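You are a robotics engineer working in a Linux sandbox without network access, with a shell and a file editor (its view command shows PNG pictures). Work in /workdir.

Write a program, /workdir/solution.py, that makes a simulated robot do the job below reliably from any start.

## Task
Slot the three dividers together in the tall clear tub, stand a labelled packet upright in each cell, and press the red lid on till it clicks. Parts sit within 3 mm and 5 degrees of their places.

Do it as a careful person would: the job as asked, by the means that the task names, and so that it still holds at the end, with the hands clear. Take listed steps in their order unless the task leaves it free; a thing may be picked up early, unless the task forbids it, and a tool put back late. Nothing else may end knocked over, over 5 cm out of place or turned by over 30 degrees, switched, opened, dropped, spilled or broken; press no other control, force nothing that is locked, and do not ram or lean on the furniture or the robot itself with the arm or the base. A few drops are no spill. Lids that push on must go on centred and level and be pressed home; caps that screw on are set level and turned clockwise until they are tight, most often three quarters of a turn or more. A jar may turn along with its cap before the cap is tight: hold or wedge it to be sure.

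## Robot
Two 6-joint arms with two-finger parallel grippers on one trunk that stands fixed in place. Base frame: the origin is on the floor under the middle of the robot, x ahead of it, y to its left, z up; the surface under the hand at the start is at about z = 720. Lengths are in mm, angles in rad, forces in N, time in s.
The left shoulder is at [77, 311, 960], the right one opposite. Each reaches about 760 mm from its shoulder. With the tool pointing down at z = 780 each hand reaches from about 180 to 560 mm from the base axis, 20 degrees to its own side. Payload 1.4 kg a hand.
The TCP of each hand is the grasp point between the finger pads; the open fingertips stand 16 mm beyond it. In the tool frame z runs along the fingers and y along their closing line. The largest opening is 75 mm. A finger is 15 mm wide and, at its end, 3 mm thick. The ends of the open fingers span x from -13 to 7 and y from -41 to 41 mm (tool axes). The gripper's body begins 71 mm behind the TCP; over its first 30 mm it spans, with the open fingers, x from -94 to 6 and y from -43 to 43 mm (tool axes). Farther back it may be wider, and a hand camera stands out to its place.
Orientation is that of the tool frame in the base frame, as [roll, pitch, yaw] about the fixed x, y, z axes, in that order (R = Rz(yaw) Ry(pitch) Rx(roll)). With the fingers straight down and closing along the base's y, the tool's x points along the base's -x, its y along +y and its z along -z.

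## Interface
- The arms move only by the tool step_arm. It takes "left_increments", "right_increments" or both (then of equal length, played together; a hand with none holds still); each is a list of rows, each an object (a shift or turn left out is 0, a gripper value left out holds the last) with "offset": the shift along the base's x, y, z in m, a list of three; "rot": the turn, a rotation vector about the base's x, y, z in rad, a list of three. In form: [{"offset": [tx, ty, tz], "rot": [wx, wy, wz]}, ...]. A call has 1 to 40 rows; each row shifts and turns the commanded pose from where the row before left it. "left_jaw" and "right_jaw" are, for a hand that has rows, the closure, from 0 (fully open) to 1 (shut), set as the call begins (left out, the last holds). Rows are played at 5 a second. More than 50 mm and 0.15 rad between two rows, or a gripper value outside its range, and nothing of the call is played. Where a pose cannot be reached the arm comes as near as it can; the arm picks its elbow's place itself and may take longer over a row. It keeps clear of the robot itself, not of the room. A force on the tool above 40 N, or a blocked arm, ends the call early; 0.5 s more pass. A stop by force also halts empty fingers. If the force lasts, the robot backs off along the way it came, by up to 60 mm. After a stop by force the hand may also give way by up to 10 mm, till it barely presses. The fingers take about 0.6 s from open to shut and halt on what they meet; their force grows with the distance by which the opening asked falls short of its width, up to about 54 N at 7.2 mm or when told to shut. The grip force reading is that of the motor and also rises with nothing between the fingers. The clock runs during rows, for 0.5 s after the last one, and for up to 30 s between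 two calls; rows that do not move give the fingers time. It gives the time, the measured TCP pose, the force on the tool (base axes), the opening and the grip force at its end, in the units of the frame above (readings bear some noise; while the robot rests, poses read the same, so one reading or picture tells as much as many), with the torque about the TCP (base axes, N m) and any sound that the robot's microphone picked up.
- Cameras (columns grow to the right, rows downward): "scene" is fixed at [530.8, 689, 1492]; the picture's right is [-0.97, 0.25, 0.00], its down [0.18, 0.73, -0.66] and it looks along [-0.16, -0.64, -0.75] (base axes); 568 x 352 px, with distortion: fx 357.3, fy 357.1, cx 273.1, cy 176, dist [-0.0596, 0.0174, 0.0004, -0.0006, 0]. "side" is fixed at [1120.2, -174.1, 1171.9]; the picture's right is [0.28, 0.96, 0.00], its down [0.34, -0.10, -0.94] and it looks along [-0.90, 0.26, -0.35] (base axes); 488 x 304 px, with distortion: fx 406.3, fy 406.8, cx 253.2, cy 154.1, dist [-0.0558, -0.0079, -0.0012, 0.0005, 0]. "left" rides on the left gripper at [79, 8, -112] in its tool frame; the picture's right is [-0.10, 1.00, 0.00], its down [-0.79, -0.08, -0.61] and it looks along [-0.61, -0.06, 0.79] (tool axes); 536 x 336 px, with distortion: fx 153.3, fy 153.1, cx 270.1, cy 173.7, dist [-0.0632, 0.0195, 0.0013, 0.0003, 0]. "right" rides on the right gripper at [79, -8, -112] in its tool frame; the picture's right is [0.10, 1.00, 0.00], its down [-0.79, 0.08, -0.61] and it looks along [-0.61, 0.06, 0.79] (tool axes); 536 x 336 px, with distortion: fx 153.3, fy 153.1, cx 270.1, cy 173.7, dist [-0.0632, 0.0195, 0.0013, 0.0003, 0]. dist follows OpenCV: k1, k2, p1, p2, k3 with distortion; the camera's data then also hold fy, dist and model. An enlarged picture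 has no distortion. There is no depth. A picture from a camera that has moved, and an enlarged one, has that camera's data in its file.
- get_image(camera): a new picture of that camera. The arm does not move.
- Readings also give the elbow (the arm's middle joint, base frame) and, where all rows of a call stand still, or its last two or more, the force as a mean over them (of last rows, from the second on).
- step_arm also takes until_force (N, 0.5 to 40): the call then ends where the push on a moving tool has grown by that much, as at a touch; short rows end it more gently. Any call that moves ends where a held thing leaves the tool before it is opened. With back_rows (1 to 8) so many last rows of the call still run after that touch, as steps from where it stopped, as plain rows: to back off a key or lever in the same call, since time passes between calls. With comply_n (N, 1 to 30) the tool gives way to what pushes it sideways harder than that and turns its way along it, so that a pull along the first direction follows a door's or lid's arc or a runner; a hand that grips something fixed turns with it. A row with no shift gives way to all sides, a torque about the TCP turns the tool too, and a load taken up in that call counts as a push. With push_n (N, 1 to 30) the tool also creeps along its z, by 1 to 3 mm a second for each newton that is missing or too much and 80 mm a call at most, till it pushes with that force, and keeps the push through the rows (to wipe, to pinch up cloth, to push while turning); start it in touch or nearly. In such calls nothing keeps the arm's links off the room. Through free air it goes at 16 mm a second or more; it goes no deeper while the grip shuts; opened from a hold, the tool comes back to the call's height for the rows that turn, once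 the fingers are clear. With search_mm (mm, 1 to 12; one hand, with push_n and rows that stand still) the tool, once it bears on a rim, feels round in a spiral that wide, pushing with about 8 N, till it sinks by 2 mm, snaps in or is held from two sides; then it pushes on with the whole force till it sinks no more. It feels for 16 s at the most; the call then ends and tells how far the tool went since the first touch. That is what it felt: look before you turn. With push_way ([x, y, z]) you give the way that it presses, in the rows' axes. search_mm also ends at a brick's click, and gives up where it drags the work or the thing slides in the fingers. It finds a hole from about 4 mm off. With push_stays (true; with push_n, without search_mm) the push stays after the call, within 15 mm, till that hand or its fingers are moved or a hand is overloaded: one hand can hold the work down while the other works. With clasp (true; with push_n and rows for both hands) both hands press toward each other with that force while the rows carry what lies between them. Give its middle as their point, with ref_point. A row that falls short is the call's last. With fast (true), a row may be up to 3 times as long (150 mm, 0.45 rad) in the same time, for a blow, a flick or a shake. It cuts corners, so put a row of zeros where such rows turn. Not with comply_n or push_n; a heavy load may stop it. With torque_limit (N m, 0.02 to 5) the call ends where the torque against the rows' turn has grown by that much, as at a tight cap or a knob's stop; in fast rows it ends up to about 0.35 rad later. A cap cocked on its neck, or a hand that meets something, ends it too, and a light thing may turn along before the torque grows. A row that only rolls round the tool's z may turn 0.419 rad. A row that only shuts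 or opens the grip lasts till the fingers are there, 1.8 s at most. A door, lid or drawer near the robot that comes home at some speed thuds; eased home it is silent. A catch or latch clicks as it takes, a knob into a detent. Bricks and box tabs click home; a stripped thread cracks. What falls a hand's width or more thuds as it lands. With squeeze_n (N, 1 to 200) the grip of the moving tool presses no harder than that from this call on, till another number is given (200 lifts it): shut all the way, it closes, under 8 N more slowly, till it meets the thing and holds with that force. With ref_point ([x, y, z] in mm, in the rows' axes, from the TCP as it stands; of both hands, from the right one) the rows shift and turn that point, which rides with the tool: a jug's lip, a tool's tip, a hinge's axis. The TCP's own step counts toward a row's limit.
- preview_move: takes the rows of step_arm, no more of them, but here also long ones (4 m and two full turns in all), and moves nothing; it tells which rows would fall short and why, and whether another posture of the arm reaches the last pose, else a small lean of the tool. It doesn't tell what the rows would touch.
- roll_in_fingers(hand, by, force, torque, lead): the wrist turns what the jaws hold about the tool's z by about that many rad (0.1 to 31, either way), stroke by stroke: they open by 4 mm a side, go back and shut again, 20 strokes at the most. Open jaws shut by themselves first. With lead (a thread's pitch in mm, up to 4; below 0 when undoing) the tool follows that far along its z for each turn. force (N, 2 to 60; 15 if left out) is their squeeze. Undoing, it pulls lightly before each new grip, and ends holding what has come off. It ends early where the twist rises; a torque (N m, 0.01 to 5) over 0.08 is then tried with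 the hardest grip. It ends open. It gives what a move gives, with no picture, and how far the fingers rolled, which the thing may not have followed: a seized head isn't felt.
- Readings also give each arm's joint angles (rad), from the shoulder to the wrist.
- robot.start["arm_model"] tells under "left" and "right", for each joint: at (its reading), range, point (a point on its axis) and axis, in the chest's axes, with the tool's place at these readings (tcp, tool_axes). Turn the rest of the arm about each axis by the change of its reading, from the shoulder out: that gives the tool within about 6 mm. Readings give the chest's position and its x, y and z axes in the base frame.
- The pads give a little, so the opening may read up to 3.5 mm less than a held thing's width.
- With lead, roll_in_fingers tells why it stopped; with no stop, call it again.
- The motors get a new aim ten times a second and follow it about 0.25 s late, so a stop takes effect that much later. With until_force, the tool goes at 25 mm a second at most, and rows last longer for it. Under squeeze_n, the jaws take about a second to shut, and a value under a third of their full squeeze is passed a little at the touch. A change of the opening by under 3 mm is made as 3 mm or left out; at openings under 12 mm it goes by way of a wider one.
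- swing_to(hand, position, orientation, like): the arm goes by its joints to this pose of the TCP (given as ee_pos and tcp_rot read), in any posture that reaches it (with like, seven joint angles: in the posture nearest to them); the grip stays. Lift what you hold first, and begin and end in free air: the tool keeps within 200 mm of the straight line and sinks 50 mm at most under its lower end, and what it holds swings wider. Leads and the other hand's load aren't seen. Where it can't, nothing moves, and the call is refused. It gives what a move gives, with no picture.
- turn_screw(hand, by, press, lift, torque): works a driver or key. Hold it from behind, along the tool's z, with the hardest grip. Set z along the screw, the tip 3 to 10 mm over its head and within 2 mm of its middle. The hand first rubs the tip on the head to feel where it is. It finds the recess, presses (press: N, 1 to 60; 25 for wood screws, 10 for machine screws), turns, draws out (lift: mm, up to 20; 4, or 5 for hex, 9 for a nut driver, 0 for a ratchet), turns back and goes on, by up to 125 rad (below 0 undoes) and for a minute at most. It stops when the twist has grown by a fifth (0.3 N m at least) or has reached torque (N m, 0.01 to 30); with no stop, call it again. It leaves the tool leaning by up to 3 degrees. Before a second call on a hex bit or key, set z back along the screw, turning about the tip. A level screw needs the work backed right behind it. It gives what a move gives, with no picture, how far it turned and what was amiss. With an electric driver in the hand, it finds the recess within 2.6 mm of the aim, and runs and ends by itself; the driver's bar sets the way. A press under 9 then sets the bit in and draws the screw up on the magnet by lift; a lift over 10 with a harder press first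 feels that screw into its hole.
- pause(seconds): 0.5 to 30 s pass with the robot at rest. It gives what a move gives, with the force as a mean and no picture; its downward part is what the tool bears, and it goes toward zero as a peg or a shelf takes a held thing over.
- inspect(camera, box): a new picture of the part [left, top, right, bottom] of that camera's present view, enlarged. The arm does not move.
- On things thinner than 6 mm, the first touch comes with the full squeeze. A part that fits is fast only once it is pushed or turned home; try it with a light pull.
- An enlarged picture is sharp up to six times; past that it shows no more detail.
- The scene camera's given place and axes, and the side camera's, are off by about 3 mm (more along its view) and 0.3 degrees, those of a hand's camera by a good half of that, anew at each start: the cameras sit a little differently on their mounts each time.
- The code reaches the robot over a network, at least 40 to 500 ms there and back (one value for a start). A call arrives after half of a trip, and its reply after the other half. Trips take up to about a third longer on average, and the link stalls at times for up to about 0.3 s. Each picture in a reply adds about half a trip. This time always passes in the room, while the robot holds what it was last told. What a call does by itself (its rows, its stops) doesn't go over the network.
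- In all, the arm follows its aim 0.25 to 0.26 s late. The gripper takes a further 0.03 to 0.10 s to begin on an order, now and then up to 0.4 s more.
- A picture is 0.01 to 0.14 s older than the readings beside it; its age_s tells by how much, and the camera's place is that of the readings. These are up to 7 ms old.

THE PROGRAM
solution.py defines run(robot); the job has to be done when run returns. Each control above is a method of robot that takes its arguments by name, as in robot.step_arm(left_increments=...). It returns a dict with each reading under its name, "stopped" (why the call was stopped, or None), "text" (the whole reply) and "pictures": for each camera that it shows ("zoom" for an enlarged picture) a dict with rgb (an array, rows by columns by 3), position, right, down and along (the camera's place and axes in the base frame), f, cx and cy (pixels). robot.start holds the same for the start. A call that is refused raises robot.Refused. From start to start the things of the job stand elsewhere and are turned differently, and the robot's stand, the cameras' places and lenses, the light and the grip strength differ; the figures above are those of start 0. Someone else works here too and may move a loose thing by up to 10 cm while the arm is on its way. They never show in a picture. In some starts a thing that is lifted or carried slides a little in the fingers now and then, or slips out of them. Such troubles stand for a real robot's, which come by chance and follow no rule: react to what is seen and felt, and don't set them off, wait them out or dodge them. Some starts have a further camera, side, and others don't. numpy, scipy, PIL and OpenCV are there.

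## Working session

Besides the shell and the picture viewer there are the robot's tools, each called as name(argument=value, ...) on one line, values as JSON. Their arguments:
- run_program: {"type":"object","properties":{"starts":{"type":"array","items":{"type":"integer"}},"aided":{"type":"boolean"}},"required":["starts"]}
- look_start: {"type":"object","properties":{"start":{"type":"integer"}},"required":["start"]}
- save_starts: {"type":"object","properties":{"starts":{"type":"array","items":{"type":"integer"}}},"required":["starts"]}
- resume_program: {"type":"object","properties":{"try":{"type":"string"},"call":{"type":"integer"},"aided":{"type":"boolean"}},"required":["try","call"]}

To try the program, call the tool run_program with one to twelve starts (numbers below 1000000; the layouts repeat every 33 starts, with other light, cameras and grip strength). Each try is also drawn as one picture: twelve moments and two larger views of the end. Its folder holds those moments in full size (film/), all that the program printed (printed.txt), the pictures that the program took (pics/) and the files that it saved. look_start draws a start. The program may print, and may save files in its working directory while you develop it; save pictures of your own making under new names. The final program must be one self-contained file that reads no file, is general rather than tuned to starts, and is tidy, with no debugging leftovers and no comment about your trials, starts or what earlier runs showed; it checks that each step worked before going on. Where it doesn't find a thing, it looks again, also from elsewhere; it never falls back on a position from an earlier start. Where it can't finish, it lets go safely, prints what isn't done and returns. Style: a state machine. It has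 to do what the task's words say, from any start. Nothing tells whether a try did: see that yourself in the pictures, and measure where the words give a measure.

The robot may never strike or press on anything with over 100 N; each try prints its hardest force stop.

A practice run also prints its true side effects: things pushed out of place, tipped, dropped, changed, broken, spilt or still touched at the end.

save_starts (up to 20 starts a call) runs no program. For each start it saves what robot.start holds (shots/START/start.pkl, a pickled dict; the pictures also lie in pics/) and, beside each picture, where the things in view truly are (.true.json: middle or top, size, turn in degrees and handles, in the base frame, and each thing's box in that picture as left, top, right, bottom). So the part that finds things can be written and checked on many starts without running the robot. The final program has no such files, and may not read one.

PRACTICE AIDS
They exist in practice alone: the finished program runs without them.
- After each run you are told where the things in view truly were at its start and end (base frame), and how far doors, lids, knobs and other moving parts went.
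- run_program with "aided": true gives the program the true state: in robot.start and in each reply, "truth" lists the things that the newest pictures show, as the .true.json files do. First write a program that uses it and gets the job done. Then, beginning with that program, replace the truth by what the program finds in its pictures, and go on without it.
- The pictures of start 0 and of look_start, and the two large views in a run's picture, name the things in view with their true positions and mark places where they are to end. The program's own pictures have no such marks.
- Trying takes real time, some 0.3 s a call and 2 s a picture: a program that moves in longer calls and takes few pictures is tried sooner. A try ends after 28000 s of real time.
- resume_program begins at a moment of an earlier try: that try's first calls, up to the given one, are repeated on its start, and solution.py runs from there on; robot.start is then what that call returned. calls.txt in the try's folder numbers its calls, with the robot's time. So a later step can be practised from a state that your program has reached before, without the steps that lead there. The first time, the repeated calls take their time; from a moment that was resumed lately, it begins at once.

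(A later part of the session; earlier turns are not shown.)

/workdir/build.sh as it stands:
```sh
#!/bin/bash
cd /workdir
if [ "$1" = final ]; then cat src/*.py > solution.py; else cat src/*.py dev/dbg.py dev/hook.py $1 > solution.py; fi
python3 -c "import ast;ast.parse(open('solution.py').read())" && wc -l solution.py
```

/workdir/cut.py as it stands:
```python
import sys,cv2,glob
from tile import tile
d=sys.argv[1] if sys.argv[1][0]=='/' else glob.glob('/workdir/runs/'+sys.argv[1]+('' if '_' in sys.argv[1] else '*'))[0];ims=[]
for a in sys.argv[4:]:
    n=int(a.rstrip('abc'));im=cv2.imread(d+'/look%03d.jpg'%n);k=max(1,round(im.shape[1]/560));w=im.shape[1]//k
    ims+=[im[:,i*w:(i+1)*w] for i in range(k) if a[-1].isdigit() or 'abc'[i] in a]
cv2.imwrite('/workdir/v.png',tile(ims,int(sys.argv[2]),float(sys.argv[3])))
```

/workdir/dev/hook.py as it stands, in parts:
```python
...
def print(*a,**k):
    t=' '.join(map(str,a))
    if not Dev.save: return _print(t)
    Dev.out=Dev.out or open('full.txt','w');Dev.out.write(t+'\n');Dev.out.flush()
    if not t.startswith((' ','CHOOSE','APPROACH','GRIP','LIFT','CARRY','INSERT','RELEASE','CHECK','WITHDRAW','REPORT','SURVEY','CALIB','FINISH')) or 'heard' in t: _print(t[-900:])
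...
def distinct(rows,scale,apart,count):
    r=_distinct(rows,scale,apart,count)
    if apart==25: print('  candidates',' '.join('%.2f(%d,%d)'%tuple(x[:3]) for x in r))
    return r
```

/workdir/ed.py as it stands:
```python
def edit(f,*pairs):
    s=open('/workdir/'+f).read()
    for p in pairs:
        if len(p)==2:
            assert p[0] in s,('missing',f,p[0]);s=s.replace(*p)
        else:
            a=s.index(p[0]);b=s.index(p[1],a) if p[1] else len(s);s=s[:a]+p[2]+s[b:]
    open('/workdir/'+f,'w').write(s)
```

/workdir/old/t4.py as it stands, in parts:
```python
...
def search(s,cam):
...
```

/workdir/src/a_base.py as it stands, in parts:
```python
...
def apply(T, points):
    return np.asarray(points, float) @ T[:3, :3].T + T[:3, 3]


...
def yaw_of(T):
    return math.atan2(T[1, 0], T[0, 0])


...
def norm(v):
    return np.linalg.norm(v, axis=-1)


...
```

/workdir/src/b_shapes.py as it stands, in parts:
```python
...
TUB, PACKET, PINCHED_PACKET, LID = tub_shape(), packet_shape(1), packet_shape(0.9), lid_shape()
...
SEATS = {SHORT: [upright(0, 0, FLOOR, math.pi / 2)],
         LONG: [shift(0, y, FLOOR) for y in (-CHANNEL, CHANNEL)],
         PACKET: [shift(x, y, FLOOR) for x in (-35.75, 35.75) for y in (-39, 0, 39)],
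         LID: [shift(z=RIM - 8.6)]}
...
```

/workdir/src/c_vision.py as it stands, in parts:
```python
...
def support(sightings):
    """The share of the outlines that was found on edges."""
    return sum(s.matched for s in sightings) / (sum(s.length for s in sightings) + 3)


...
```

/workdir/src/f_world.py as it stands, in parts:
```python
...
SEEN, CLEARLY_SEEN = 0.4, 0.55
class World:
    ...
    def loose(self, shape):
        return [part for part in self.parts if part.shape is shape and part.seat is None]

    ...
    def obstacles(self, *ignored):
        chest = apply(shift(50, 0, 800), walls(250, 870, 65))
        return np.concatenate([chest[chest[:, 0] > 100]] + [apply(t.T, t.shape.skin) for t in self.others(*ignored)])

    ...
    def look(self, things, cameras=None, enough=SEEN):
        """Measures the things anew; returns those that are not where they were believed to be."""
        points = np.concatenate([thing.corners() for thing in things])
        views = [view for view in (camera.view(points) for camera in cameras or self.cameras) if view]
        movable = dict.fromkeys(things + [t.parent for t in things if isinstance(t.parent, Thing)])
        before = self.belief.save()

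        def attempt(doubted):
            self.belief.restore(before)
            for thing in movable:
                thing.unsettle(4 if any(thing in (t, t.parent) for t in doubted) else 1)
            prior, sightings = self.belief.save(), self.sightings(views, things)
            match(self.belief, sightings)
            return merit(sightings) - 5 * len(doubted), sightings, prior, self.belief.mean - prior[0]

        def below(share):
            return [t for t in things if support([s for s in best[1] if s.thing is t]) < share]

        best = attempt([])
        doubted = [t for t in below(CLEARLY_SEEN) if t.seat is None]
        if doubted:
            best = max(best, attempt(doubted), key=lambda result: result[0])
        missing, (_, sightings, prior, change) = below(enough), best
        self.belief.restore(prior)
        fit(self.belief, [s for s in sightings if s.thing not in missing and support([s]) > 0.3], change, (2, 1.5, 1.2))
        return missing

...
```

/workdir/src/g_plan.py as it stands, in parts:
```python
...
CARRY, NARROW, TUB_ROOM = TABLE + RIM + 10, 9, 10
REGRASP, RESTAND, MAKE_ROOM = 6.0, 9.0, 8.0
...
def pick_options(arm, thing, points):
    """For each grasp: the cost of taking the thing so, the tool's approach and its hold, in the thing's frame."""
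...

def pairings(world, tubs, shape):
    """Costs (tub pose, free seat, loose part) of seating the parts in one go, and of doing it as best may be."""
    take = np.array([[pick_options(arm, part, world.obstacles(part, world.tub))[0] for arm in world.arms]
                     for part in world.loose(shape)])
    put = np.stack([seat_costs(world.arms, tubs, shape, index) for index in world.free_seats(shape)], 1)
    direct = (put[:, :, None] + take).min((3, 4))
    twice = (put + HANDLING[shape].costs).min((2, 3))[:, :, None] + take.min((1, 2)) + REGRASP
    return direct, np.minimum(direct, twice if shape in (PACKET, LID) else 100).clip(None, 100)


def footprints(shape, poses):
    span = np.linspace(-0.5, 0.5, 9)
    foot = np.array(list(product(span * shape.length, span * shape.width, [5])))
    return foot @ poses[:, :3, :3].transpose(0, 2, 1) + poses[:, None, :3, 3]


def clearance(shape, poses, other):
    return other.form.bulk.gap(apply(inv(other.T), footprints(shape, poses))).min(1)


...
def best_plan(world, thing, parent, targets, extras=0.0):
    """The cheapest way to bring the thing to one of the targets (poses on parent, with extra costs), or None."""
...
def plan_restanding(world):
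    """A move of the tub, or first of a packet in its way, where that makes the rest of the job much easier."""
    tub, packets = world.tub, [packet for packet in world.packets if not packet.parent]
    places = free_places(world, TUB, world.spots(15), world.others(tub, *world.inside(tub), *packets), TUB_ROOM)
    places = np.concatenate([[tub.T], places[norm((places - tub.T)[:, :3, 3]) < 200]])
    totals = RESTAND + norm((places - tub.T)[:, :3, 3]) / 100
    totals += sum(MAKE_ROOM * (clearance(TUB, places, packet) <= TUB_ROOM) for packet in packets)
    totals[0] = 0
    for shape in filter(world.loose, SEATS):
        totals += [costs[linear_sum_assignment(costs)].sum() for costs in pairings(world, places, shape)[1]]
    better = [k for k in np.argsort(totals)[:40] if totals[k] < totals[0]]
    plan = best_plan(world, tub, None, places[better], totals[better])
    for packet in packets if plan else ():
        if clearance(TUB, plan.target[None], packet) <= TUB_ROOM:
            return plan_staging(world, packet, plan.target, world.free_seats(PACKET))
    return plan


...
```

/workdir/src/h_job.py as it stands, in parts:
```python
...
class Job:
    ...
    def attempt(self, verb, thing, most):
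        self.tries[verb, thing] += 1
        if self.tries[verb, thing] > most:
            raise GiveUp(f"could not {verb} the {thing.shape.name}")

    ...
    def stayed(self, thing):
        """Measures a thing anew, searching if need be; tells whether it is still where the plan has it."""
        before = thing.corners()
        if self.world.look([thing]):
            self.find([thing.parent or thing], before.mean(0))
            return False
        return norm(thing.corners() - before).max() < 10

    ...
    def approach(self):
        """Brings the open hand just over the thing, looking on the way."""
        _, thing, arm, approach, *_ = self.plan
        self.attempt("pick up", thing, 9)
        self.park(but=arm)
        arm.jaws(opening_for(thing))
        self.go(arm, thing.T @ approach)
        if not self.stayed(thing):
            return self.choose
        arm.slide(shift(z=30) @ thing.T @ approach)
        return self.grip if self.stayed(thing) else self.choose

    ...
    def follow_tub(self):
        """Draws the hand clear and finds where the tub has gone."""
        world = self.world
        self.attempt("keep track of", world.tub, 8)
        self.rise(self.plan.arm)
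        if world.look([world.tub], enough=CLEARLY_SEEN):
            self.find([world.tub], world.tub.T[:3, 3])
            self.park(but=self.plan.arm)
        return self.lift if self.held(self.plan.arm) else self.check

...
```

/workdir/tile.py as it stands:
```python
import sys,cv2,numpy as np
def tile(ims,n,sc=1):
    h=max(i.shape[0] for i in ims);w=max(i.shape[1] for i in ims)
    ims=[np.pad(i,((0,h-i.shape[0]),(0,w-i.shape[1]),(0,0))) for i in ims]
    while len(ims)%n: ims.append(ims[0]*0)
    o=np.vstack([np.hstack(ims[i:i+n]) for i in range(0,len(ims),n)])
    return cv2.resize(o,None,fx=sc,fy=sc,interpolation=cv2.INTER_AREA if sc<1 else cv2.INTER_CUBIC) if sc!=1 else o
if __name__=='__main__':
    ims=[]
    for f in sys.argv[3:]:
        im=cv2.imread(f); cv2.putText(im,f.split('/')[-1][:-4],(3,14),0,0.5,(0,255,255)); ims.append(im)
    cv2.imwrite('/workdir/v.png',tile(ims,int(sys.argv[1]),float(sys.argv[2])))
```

```bash
cd /workdir && for s in 24 25 28; do grep -n -B1 -A1 'MISSING' runs/021_start$s/full.txt | cut -c1-230 | tail -24; echo; done; head -40 runs/021_start26/full.txt | cut -c1-200
```

```text
87-       lower -3: 1.1 -0.1 in 1
88:  look 37 c145 1.0s MISSING long d 0.40 (s0.16/8 r0.41/17 l0.41/4)  | tub 0.85 (s0.82/246 r0.83/220 l0.87/192) 
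89-       misfit [-0.   0.   0.2 -0.3 -0.3  0.2] gap 2.1 F [0.9, -0.7, 5.2] slid [ 0.1  0.1  0.2  1.1  0.1 -0.3]
--
123-       lower -3: 1.2 -1.2 in 1
124:  look 47 c190 0.8s MISSING long d 0.33 (s0.20/11 r0.31/23 l0.39/3)  | tub 0.80 (s0.72/206 r0.80/226 l0.85/185) 
125-       misfit [-0.   0.1  0.  -0.5  0.4 -0.5] gap 2.1 F [2.1, -0.4, 4.6] slid [ 0.  -0.   0.2  0.5  0.1 -1.6]
--
336-       settle 2.5 -0.4 -> 0.3 -0.6 in 2
337:  look 104 c462 0.8s MISSING packet 0.36 (s0.22/10 r0.68/10 l0.21/30)  | tub 0.84 (s0.82/192 r0.83/214 l0.84/161) 
338-       misfit [-0.1 -0.1 -0.2  0.3  0.6  0.9] gap 2.1 F [2.3, -2.9, -2.5] slid [0.2 0.5 0.4 2.4 0.1 0.2]

36-CARRY c81 150s
37:  look 23 c85 1.3s short 0.79 (s0.73/46 r0.78/57 l0.76/38)  | MISSING tub 0.13 (s0.14/208 r0.16/285 l0.07/220) 
38-       misfit [  0.5   0.7   0.1  -1.3   3.  101.9] gap 1.9 F [-6.9, 6.1, -1.5] slid [-0.  -0.1  0.   0.9 -0.  -1.6]
--
199-       settle 1.6 -1.5 -> 1.8 -0.7 in 5
200:  look 68 c298 0.9s MISSING packet 0.34 (s0.30/12 r0.51/8 l0.23/28)  | tub 0.77 (s0.72/182 r0.76/222 l0.81/198) 
201-       misfit [ 0.3 -0.2  0.   1.5  1.3  0.7] gap 2.2 F [1.2, -1.5, -0.7] slid [-0.2  0.7 -0.2  1.7  0.1 -1. ]
202-       settle 2.0 -1.1 -> 0.5 0.4 in 4
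203:  look 69 c305 0.7s MISSING packet 0.36 (s0.29/12 r0.54/9 l0.25/28)  | tub 0.78 (s0.73/185 r0.77/222 l0.81/199) 
204-       misfit [ 0.2 -0.  -0.3  0.5  0.9  1.5] gap 2.2 F [3.1, -1.9, -2.8] slid [-0.2  0.7 -0.2  1.7  0.1 -1. ]
--
270-       settle 1.7 -2.2 -> 0.8 -0.5 in 1
271:  look 87 c394 0.8s MISSING packet 0.19 (s0.01/1 r0.06/6 l0.23/23)  | tub 0.79 (s0.75/156 r0.78/212 l0.81/164) 
272-       misfit [-0.2  0.4 -0.2 -1.5 -0.9  0.3] gap 2.6 F [4.0, -3.9, -1.6] slid [-0.2  0.9 -0.3  1.9 -0.   2.8]
273-       settle 1.8 -1.5 -> 0.3 0.3 in 2
274:  look 88 c399 0.7s MISSING packet 0.27 (s0.04/1 r0.15/6 l0.30/23)  | tub 0.78 (s0.76/159 r0.78/211 l0.76/166) 
275-       misfit [ 0.1 -0.1 -0.   0.1  0.5  2.7] gap 2.6 F [-2.4, 1.8, 1.6] slid [-0.2  0.9 -0.3  1.9 -0.   2.7]

13-  look 9 c23 1.0s short 0.66 (s0.67/11 r0.43/5)  | long d 0.82 (s0.77/16 r0.68/8)  | long d 0.73 (s0.60/14 r0.74/14)  | packet 0.71 (s0.50/5 r0.68/13)  | packet 0.76 (s0.56/5 r0.72/10)  | packet 0.65 (s0.57/5 r0.53/8)  | packet
14:  look 10 c25 1.4s short 0.72 (s0.67/11 l0.63/13)  | long d 0.79 (s0.77/16 l0.70/16)  | long d 0.74 (s0.60/14 l0.76/13)  | packet 0.50 (s0.50/5 l0.00/0)  | packet 0.67 (s0.57/5 l0.51/3)  | packet 0.57 (s0.57/5 l0.00/0)  | packe
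15-  candidates 1.46(457,-108) 0.49(527,-173) 0.47(467,-133) 0.47(402,-98)
--
148-       lower -3: 1.9 -0.9 in 1
149:  look 54 c234 0.8s MISSING long d 0.36 (s0.22/19 r0.43/18 l0.29/4)  | tub 0.81 (s0.72/173 r0.85/216 l0.83/168) 
150-       misfit [ 0.2 -0.   0.2  0.2  0.6 -0.7] gap 2.1 F [0.5, 1.1, 5.3] slid [ 0.1  0.   0.  -0.1  0.1 -0.3]
--
324-       settle 2.2 -0.4 -> 0.7 -0.4 in 1
325:  look 101 c458 0.8s MISSING packet 0.40 (s0.29/20 r0.42/16 l0.40/23)  | tub 0.86 (s0.83/174 r0.87/224 l0.86/146) 
326-       misfit [-0.2  0.4 -0.1  0.1  0.4  1.3] gap 2.3 F [-0.1, 1.7, 0.0] slid [-0.1  0.  -0.2  2.1 -0.  -0.2]

SURVEY c0 0s
  candidates 0.63(462,112) 0.29(422,112) 0.28(492,112) 0.25(492,7)
  look 1 c8 0.2s short 0.70 (s0.70/37)  | long d 0.80 (s0.80/47)  | long d 0.76 (s0.76/40) 
  candidates 0.76(522,307) 0.32(547,302) 0.29(542,327) 0.28(517,332)
  look 2 c12 0.2s lid 0.83 (s0.83/83) 
  candidates 0.71(372,-33) 0.59(532,-198) 0.17(477,57) 0.16(417,57) 0.16(557,-193) 0.15(287,-278) 0.13(447,57) 0.13(237,-78) 0.13(327,-123)
  look 3 c16 0.1s packet 0.83 (s0.83/25) 
  look 4 c17 0.1s MISSING packet 0.00 (s0.00/0) 
  look 5 c18 0.2s MISSING packet 0.03 (s0.03/24) 
  look 6 c19 0.2s MISSING packet 0.01 (s0.01/25) 
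  look 7 c20 0.1s MISSING packet 0.00 (s0.00/0) 
  look 8 c21 0.0s MISSING packet 0.00 (s0.00/0) 
  look 9 c22 0.2s MISSING packet 0.01 (s0.01/24) 
  look 10 c23 0.1s MISSING packet 0.00 (s0.00/0) 
  look 11 c24 0.0s MISSING packet 0.00 (s0.00/0) 
  look 12 c26 0.7s short 0.78 (s0.73/19 r0.72/13)  | long d 0.83 (s0.82/25 r0.76/28)  | long d 0.84 (s0.80/22 r0.79/21)  | packet 0.82 (s0.72/10 r0.76/14)  | lid 0.87 (s0.84/46 r0.80/18) 
  look 13 c28 0.7s short 0.74 (s0.73/19 l0.60/12)  | long d 0.84 (s0.82/25 l0.74/15)  | long d 0.83 (s0.79/22 l0.75/21)  | packet 0.77 (s0.72/10 l0.60/7)  | lid 0.85 (s0.84/46 l0.81/52) 
  candidates 1.76(532,-203) 1.43(472,-323) 1.41(422,-213) 1.38(572,-308) 0.66(352,-208) 0.51(552,-183) 0.23(327,-218) 0.22(552,-268)
  look 14 c40 0.2s packet 0.72 (s0.00/0 r0.72/35 l0.62/15) 
  look 15 c43 0.3s packet 0.85 (s0.00/0 r0.84/27 l0.69/10) 
  look 16 c46 0.2s packet 0.77 (s0.00/0 r0.79/28 l0.56/11) 
  look 17 c49 0.3s packet 0.83 (s0.00/0 r0.83/27 l0.59/7) 
  look 18 c52 0.2s packet 0.68 (s0.00/0 r0.68/34 l0.00/0) 
  candidates 1.36(502,-63) 0.57(507,-88) 0.53(532,-83) 0.49(532,-53)
  look 19 c64 0.4s tub 0.77 (s0.82/236 r0.80/330 l0.67/280) 
CALIBRATE c64 88s
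  look 20 c67 0.4s tub 0.83 (s0.78/110 r0.85/244)  | short 0.74 (s0.00/0 r0.74/21)  | long d 0.72 (s0.00/0 r0.72/36)  | long d 0.74 (s0.00/0 r0.74/29) 
  look 21 c70 0.6s tub 0.83 (s0.81/235 r0.84/157)  | short 0.75 (s0.72/20 r0.64/11)  | long d 0.84 (s0.80/30 r0.78/14)  | long d 0.69 (s0.56/10 r0.66/10) 
  look 22 c73 0.5s tub 0.82 (s0.68/116 r0.87/325)  | short 0.77 (s0.71/26 r0.73/21)  | long d 0.78 (s0.81/35 r0.71/44)  | long d 0.81 (s0.77/30 r0.78/29) 
  look 23 c76 0.4s tub 0.84 (s0.79/149 r0.86/212)  | short 0.63 (s0.00/0 r0.63/25)  | long d 0.76 (s0.00/0 r0.76/28)  | long d 0.68 (s0.00/0 r0.68/21) 
  look 24 c82 0.6s tub 0.77 (s0.81/225 l0.71/227)  | short 0.85 (s0.32/4 l0.88/37)  | long d 0.81 (s0.66/17 l0.83/34)  | long d 0.77 (s0.62/10 l0.76/23) 
  look 25 c85 0.5s tub 0.77 (s0.79/225 l0.73/208)  | short 0.80 (s0.72/27 l0.81/20)  | long d 0.84 (s0.80/35 l0.81/29)  | long d 0.84 (s0.78/30 l0.83/23) 
  look 26 c88 0.5s tub 0.78 (s0.72/129 l0.80/187)  | short 0.63 (s0.47/3 l0.60/24)  | long d 0.83 (s0.33/2 l0.83/34)  | long d 0.79 (s0.72/10 l0.70/13) 
  look 27 c91 0.6s tub 0.77 (s0.80/225 l0.73/218)  | short 0.73 (s0.71/27 l0.68/27)  | long d 0.76 (s0.80/35 l0.68/43)  | long d 0.74 (s0.72/24 l0.63/12) 
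CHOOSE c91 138s
APPROACH c91 140s tub right cost 12.0 at [503. -65.] grasp [-72.   0.  98.] tilt 25 to [476. -94. 720.]
  look 28 c99 0.4s tub 0.77 (s0.73/89 r0.84/322 l0.69/279) 
  look 29 c103 0.5s tub 0.77 (s0.72/83 r0.83/326 l0.70/280) 
GRIP c103 159s
       settle 0.5 -1.3 -> 0.5 -1.3 in 0
```

```bash
cd /workdir && python3 - <<'E'
from ed import edit
edit('src/g_plan.py',
("def pairings(","    put = np.stack([seat_costs",'''def pairings(world, tubs, shape):
    """Costs (tub pose, free seat, loose part) of seating the parts in one go, and of doing it as best may be.

    Only a single pose of the tub counts as an obstacle to picking them up.
    """
    skin = apply(tubs[0], TUB.skin if len(tubs) == 1 else TUB.skin[:0])
    take = np.array([[pick_options(arm, part, np.r_[world.obstacles(part, world.tub), skin])[0] for arm in world.arms]
                     for part in world.loose(shape)])
'''),
("def footprints(",'''def outlook(world, tubs):
    """For each pose of the tub, the cost of seating all loose parts."""
    return np.sum([[costs[linear_sum_assignment(costs)].sum() for costs in pairings(world, tubs, shape)[1]]
                   for shape in filter(world.loose, SEATS)], 0)


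def footprints('''),
("    places = np.concatenate([[tub.T], places[norm","    for packet in packets if plan",'''    places = np.concatenate([[tub.T], places[norm((places - tub.T)[:, :3, 3]) < 200]])
    moves = RESTAND + norm((places - tub.T)[:, :3, 3]) / 100
    moves += sum(MAKE_ROOM * (clearance(TUB, places, packet) <= TUB_ROOM) for packet in packets)
    staying, totals = outlook(world, places[:1])[0], moves + outlook(world, places)
    ranked = np.array([(k, *places[k, :2, 3], yaw_of(places[k])) for k in np.argsort(totals) if totals[k] < staying])
    likely = [int(row[0]) for row in distinct(ranked, (0, 1, 1, 60), 25, 15)]
    totals[likely] = [moves[k] + outlook(world, places[[k]])[0] for k in likely]
    better = [k for k in likely if totals[k] < staying]
    plan = best_plan(world, tub, None, places[better], totals[better])
'''))
E
(python3 t3.py 1 > t3_1.txt &  python3 t3.py 2 > t3_2.txt; wait); grep -E 'FAIL|\*' t3_1.txt; grep -E 'FAIL|\*Pa' t3_2.txt
```

```text
 6 *Tur20 Shr0 Lor0 Lor0 Par0 Par0 Par0 Par0 Par1 Par1 *Lil0 Lir0 15.3s
 8 *Tur18 Shr0 Lor0 Lor1 Par0 Par0 Par0 Par0 Par1 Par3 Lil1 16.0s
 9 *Tur19 Shr0 Lor0 Lor0 Par0 Par0 Par0 Par1 Par1 Par2 Lil2 16.5s
12 *Tul30 Shl2 Lol1 Lol1 Pal0 Pal1 Par1 Pal2 Pal3 Par4 Lil1 17.8s
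14 Shr1 Lor1 Lor1 Par0 Par0 Par1 Par1 Par3 Par3 *Lil3 Lir1 6.7s
16 Shr0 Lor0 Lor0 Par0 Par0 Par0 Par2 Par4 Pal7 *Lil0 Lir0 5.8s
17 *Tur19 Shr0 Lor0 Lor1 Par0 Par0 Par1 Par1 Par1 Par2 Lil2 9.3s
19 *Tur21 Shr0 Lor0 Lor0 Par0 Par0 Par0 Par0 Par1 Par3 *Lil0 Lir0 9.4s
23 Shr0 Lor0 Lor0 Par0 Par0 Par0 Par2 Par3 Par5 *Lil5 Lir4 5.8s
26 *Tur22 Shr3 Lol1 Lol1 Par0 Par0 Par0 Par0 Par1 Par4 Lil1 10.6s
27 *Tur24 Shr0 Lor0 Lor0 Par0 Par0 Par0 Par1 Par1 Par4 *Lil0 Lir0 14.9s
28 *Tur14 Shl0 Lol0 Lol0 Par0 Par0 Par0 Par0 Pal1 Par1 Lil0 15.9s
30 *Par0 *Tur29 Shl3 Lol1 Lol2 Par0 Par0 Par1 Par1 Par1 Par5 Lil1 27.2s
31 *Tur26 Shl1 Lol0 Lol1 Par0 Par0 Par0 Par0 Par1 Pal10 Lil0 14.9s
30 *Par0 *Tur31 Shl3 Lol1 Lol2 Par0 Par0 Par1 Par1 Par3 Par5 Lil1 28.0s
```

```bash
cd /workdir && python3 - <<'E'
import re,glob,numpy as np
rows=[]
for d in sorted(glob.glob('runs/01[67]_*')+glob.glob('runs/021_*')):
    for l in open(d+'/full.txt'):
        m=re.search(r'look (\d+).*tub ([\d.]+) \((.*?)\)',l)
        if m: rows.append((float(m[2]),d[5:],m[1],m[3]))
rows.sort();print(len(rows));print(*rows[:16],sep='\n')
E
sed -n '/APPROACH c388/,/APPROACH c463/p' runs/021_start19/full.txt | cut -c1-170
```

```text
2074
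(0.12, '021_start27', '20', 's0.11/284 r0.09/272 l0.17/233')
(0.13, '021_start25', '23', 's0.14/208 r0.16/285 l0.07/220')
(0.21, '017_start17', '49', 's0.18/96 r0.35/146 l0.14/244')
(0.5, '017_start17', '48', 's0.41/135 r0.64/170 l0.44/240')
(0.54, '021_start26', '31', 's0.77/32 r0.68/311 l0.38/331')
(0.58, '017_start17', '45', 's0.54/139 r0.70/149 l0.52/252')
(0.58, '017_start19', '91', 's0.31/141 r0.50/162 l0.84/195')
(0.59, '016_start5', '17', 's0.49/274 l0.76/168')
(0.61, '021_start17', '23', 's0.61/225 r0.75/301 l0.46/295')
(0.61, '021_start26', '30', 's0.74/75 r0.75/311 l0.43/326')
(0.62, '016_start7', '12', 's0.42/226 r0.82/219')
(0.62, '017_start17', '46', 's0.56/136 r0.72/151 l0.58/251')
(0.62, '021_start17', '22', 's0.56/236 r0.89/301 l0.37/288')
(0.63, '016_start5', '12', 's0.49/270 r0.80/217')
(0.63, '017_start14', '16', 's0.58/199 l0.68/218')
(0.63, '021_start27', '25', 's0.64/140 r0.73/274 l0.52/278')
APPROACH c388 682s packet right cost 2.5 at [ 402. -430.] grasp [ 0.  0. 88.] tilt 5 to [-36. -39.   4.]
  look 87 c393 0.2s packet 0.77 (s0.76/28 r0.73/52 l0.00/0) 
  look 88 c397 0.2s packet 0.77 (s0.76/28 r0.74/53 l0.00/0) 
GRIP c397 692s
       settle 0.8 -0.7 -> 0.8 -0.7 in 0
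       settle 0.9 0.7 -> 0.9 0.7 in 0
LIFT c399 695s
  look 89 c403 0.2s packet 0.69 (s0.74/28 r0.59/31 l0.00/0) 
       misfit [  -0.3   -0.2 -168.4  172.7 -206.4  105.7] gap 2.1 F [-1.1, 0.8, -3.5] slid [ 0.1 -0.2  0.2 -0.4 -0.1 -0.2]
CARRY c403 701s
  look 90 c407 0.9s packet 0.54 (s0.46/5 r0.51/31 l0.43/8)  | tub 0.80 (s0.78/182 r0.77/144 l0.82/205) 
       misfit [  3.6  -0.8  -0.1   0.9  -2.6 103. ] gap 2.1 F [-7.4, -1.7, -2.0] slid [ 0.4 -0.7  0.  -0.7 -0.1 -0.5]
INSERT c407 713s
       lower 105: 2.6 -1.6 in 0
       settle 2.6 -1.6 -> 1.0 0.3 in 3
  look 91 c413 0.6s packet 0.60 (s0.53/8 r0.55/31 l0.48/8)  | tub 0.79 (s0.78/186 r0.71/144 l0.83/204) 
       misfit [  3.7  -0.3  -0.1  -1.8  -1.2 103. ] gap 2.1 F [0.1, -0.2, -2.5] slid [ 0.4 -0.4 -0.1 -0.3 -0.1 -1.9]
       lower 74: 1.0 0.2 in 1
       settle 1.0 0.2 -> 1.0 0.2 in 0
  look 92 c417 0.6s packet 0.67 (s0.00/0 r0.63/30 l0.63/8)  | tub 0.81 (s0.79/165 r0.77/151 l0.83/203) 
       misfit [ 2.7 -0.   0.1  1.   0.9 72.9] gap 2.1 F [1.5, 0.7, 2.2] slid [-0.1 -0.2  0.2 -0.2 -0.1 -3.5]
  look 93 c422 0.5s packet 0.66 (s0.00/0 r0.60/30 l0.66/8)  | tub 0.80 (s0.79/153 r0.75/142 l0.83/202) 
       misfit [ 2.9  0.1  0.2 -1.5  7.1 61.5] gap 2.1 F [4.3, 0.6, 1.1] slid [-0.3 -0.   0.2 -0.2 -0.2 -3.7]
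       lower 52: 7.5 9.9 in 2 BLOCKED
LIFT c422 739s
  look 94 c426 0.2s packet 0.54 (s0.08/15 r0.64/34 l0.66/8) 
       misfit [  5.5  -0.7   0.1  -1.1   5.8 104.4] gap 2.1 F [10.0, 2.2, 1.3] slid [ 0.  -0.7  0.4  0.7 -0.2 -4.8]
CARRY c426 745s
  look 95 c430 0.6s packet 0.56 (s0.06/9 r0.64/32 l0.57/8)  | tub 0.80 (s0.77/189 r0.76/148 l0.84/206) 
       misfit [ 4.1 -0.7 -0.   0.1 -2.9 99.6] gap 2.1 F [-0.4, 0.9, 0.3] slid [-0.  -1.2  0.5  0.8 -0.2 -4.9]
INSERT c430 751s
       lower 105: 2.8 -5.1 in 0
       settle 2.8 -5.1 -> 1.0 -0.9 in 1
  look 96 c434 0.6s packet 0.67 (s0.64/11 r0.61/30 l0.55/8)  | tub 0.78 (s0.76/194 r0.70/146 l0.83/205) 
       misfit [  4.2   2.1  -0.   -2.9  -1.9 105.6] gap 2.1 F [0.1, 0.0, -2.7] slid [ 0.3  1.7  0.4 -0.5 -0.2 -2.7]
       settle 3.5 1.8 -> 2.5 1.5 in 5
  look 97 c442 0.6s packet 0.61 (s0.66/12 r0.49/27 l0.55/8)  | tub 0.80 (s0.78/181 r0.75/137 l0.84/206) 
       misfit [  4.5   0.6  -0.3  -1.    1.3 107.4] gap 2.1 F [6.3, 1.7, 2.4] slid [ 0.5  2.3  0.2 -0.7 -0.2 -1.1]
       lower 74: 3.0 -3.1 in 1
       settle 3.0 -3.1 -> 0.5 2.2 in 2
  look 98 c448 0.6s packet 0.70 (s0.00/0 r0.66/29 l0.65/8)  | tub 0.81 (s0.78/172 r0.78/145 l0.84/204) 
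       misfit [ 2.3  0.1  0.3 -1.1  0.2 73.6] gap 2.1 F [1.1, -0.1, 0.3] slid [ 0.   2.4  0.4 -1.1 -0.2 -3.2]
       lower 52: 2.2 2.8 in 1
  look 99 c452 0.6s packet 0.69 (s0.00/0 r0.67/29 l0.58/8)  | tub 0.81 (s0.79/150 r0.77/140 l0.83/205) 
       misfit [ 1.1 -0.5 -0.   0.6 -1.3 53.7] gap 2.1 F [-9.7, -2.3, -1.5] slid [-0.1  2.   0.4 -0.5 -0.2 -4.4]
       lower 2: 1.7 2.3 in 1
       settle 1.7 2.3 -> 0.5 0.0 in 1
  look 100 c457 0.5s packet 0.60 (s0.00/0 r0.58/25 l0.50/7)  | tub 0.80 (s0.77/104 r0.73/133 l0.84/204) 
       misfit [ 0.1 -0.2 -0.1  1.3 -0.6  2.1] gap 2.1 F [-4.4, -0.7, 0.2] slid [ 0.   1.7  0.4 -0.1 -0.2 -4.9]
RELEASE c457 794s
WITHDRAW c457 794s
CHECK c460 799s
  look 101 c463 0.5s packet 0.67 (s0.00/0 r0.64/40 l0.60/6)  | tub 0.78 (s0.79/132 r0.71/188 l0.83/210) 
       misfit [-0.3  0.7  0.1  2.7 -0.3 -0.2] gap 75.0 F [8.9, 1.8, -0.7] slid 
CHOOSE c463 801s
APPROACH c463 802s packet right cost 6.8 at [ 560. -215.] grasp [ 0.  0. 88.] tilt 0 to [-36. -39.   4.]
```

```bash
cd /workdir && sed -n '/APPROACH c91/,/APPROACH c129/p' runs/021_start26/full.txt | cut -c1-170; rm -f v.png; python3 cut.py 021_start26 1 0.9 29 31; python3 -c "
import cv2;print(cv2.imread('v.png').shape)"
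```

```text
APPROACH c91 140s tub right cost 12.0 at [503. -65.] grasp [-72.   0.  98.] tilt 25 to [476. -94. 720.]
  look 28 c99 0.4s tub 0.77 (s0.73/89 r0.84/322 l0.69/279) 
  look 29 c103 0.5s tub 0.77 (s0.72/83 r0.83/326 l0.70/280) 
GRIP c103 159s
       settle 0.5 -1.3 -> 0.5 -1.3 in 0
       settle 0.3 -0.0 -> 0.3 -0.0 in 0
LIFT c105 163s
  look 30 c109 0.4s tub 0.61 (s0.74/75 r0.75/311 l0.43/326) 
       misfit [  0.8   0.  -69.   -8.4 -35.9 107.3] gap 2.2 F [-0.5, 0.6, -3.9] slid [-0.1  0.3 -0.1  0.8 -0.3  1.2]
CARRY c109 168s
  look 31 c114 0.9s tub 0.54 (s0.77/32 r0.68/311 l0.38/331) 
       misfit [  0.4  -0.2  -0.3   0.1  -0.4 104.6] gap 2.2 F [-9.4, -1.7, -3.7] slid [-0.1  0.3 -0.1  0.9 -0.3  1.2]
INSERT c114 177s
       lower 25: 2.4 -1.5 in 1
       settle 2.4 -1.5 -> 1.0 -1.1 in 1
  look 32 c119 0.4s tub 0.70 (s0.80/44 r0.76/311 l0.61/296) 
       misfit [ 0.4 -0.2 -0.1  0.7  1.4 22.5] gap 2.2 F [5.7, 1.0, -2.6] slid [-0.2  0.3 -0.1  0.9 -0.5  1. ]
       lower -3: 0.9 -0.9 in 1
  look 33 c123 0.4s tub 0.73 (s0.81/46 r0.79/311 l0.64/267) 
       misfit [ 0.1 -0.  -0.   0.4 -0.1 -0.2] gap 2.2 F [0.9, 0.6, 4.6] slid [-0.3  0.2 -0.1  1.1 -0.5  1.5]
RELEASE c123 193s
WITHDRAW c123 193s
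CHECK c126 196s
  look 34 c129 0.4s tub 0.74 (s0.82/55 r0.79/322 l0.66/273) 
CHOOSE c129 199s
APPROACH c129 199s short divider right cost 2.9 at [463. 111.] grasp [-8.  0. 60.] tilt 40 to [0. 0. 4.]
(1895, 511, 3)
```

View /workdir/v.png

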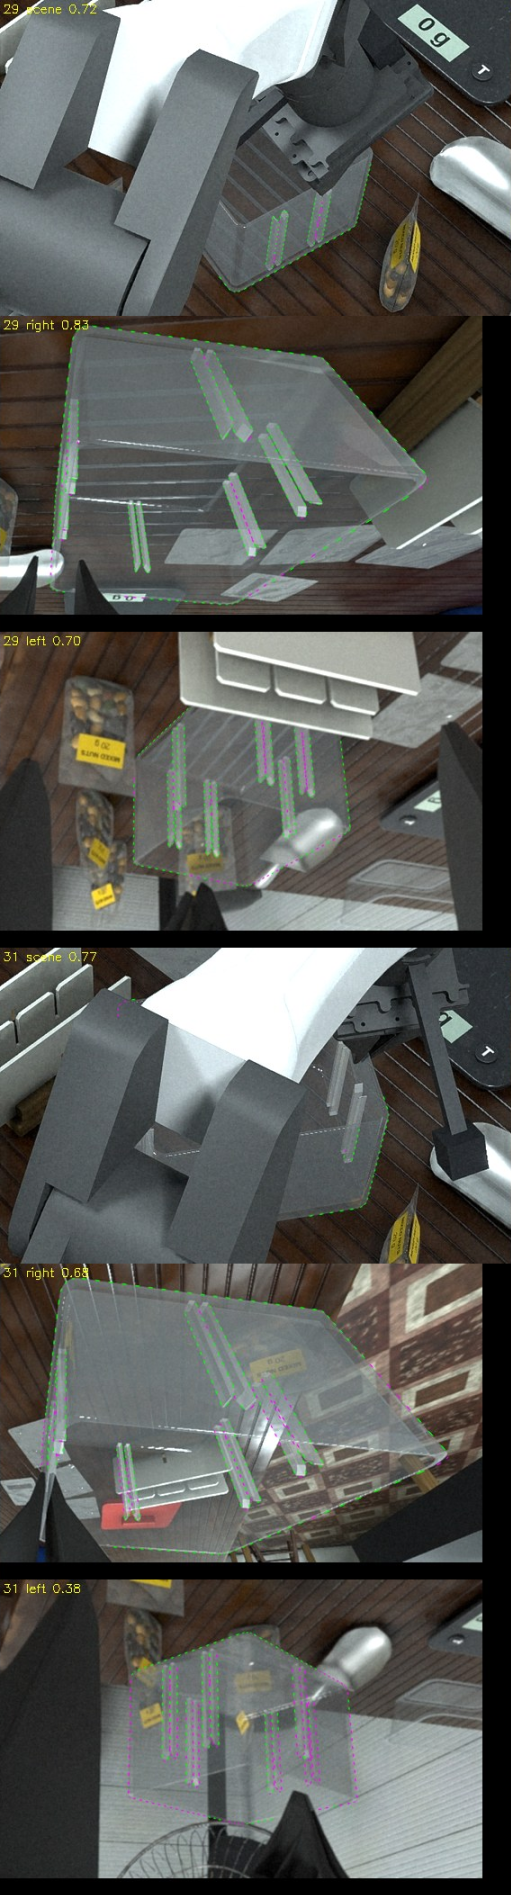

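```bash
cd /workdir && python3 - <<'E'
from ed import edit
edit('src/f_world.py',
("""        def below(share):
            return [t for t in things if support([s for s in best[1] if s.thing is t]) < share]

        best = attempt([])
        doubted = [t for t in below(CLEARLY_SEEN) if t.seat is None]
""","""        def share(thing):
            return support([s for s in best[1] if s.thing is thing]) - 0.1 * (thing is self.tub and not thing.parent)

        best = attempt([])
        doubted = [t for t in things if share(t) < CLEARLY_SEEN and t.seat is None]
"""),
("missing, (_, sightings, prior, change) = below(enough), best","missing, (_, sightings, prior, change) = [t for t in things if share(t) < enough], best"))
edit('src/h_job.py',
("""        if not self.stayed(thing):
            return self.choose
        arm.slide""","""        if not all(map(self.stayed, dict.fromkeys([self.world.tub, thing]))):
            return self.choose
        arm.slide"""),
("if world.look([world.tub], enough=CLEARLY_SEEN):","if world.look([world.tub]):"))
E
./build.sh
```

```text
1699 solution.py
```

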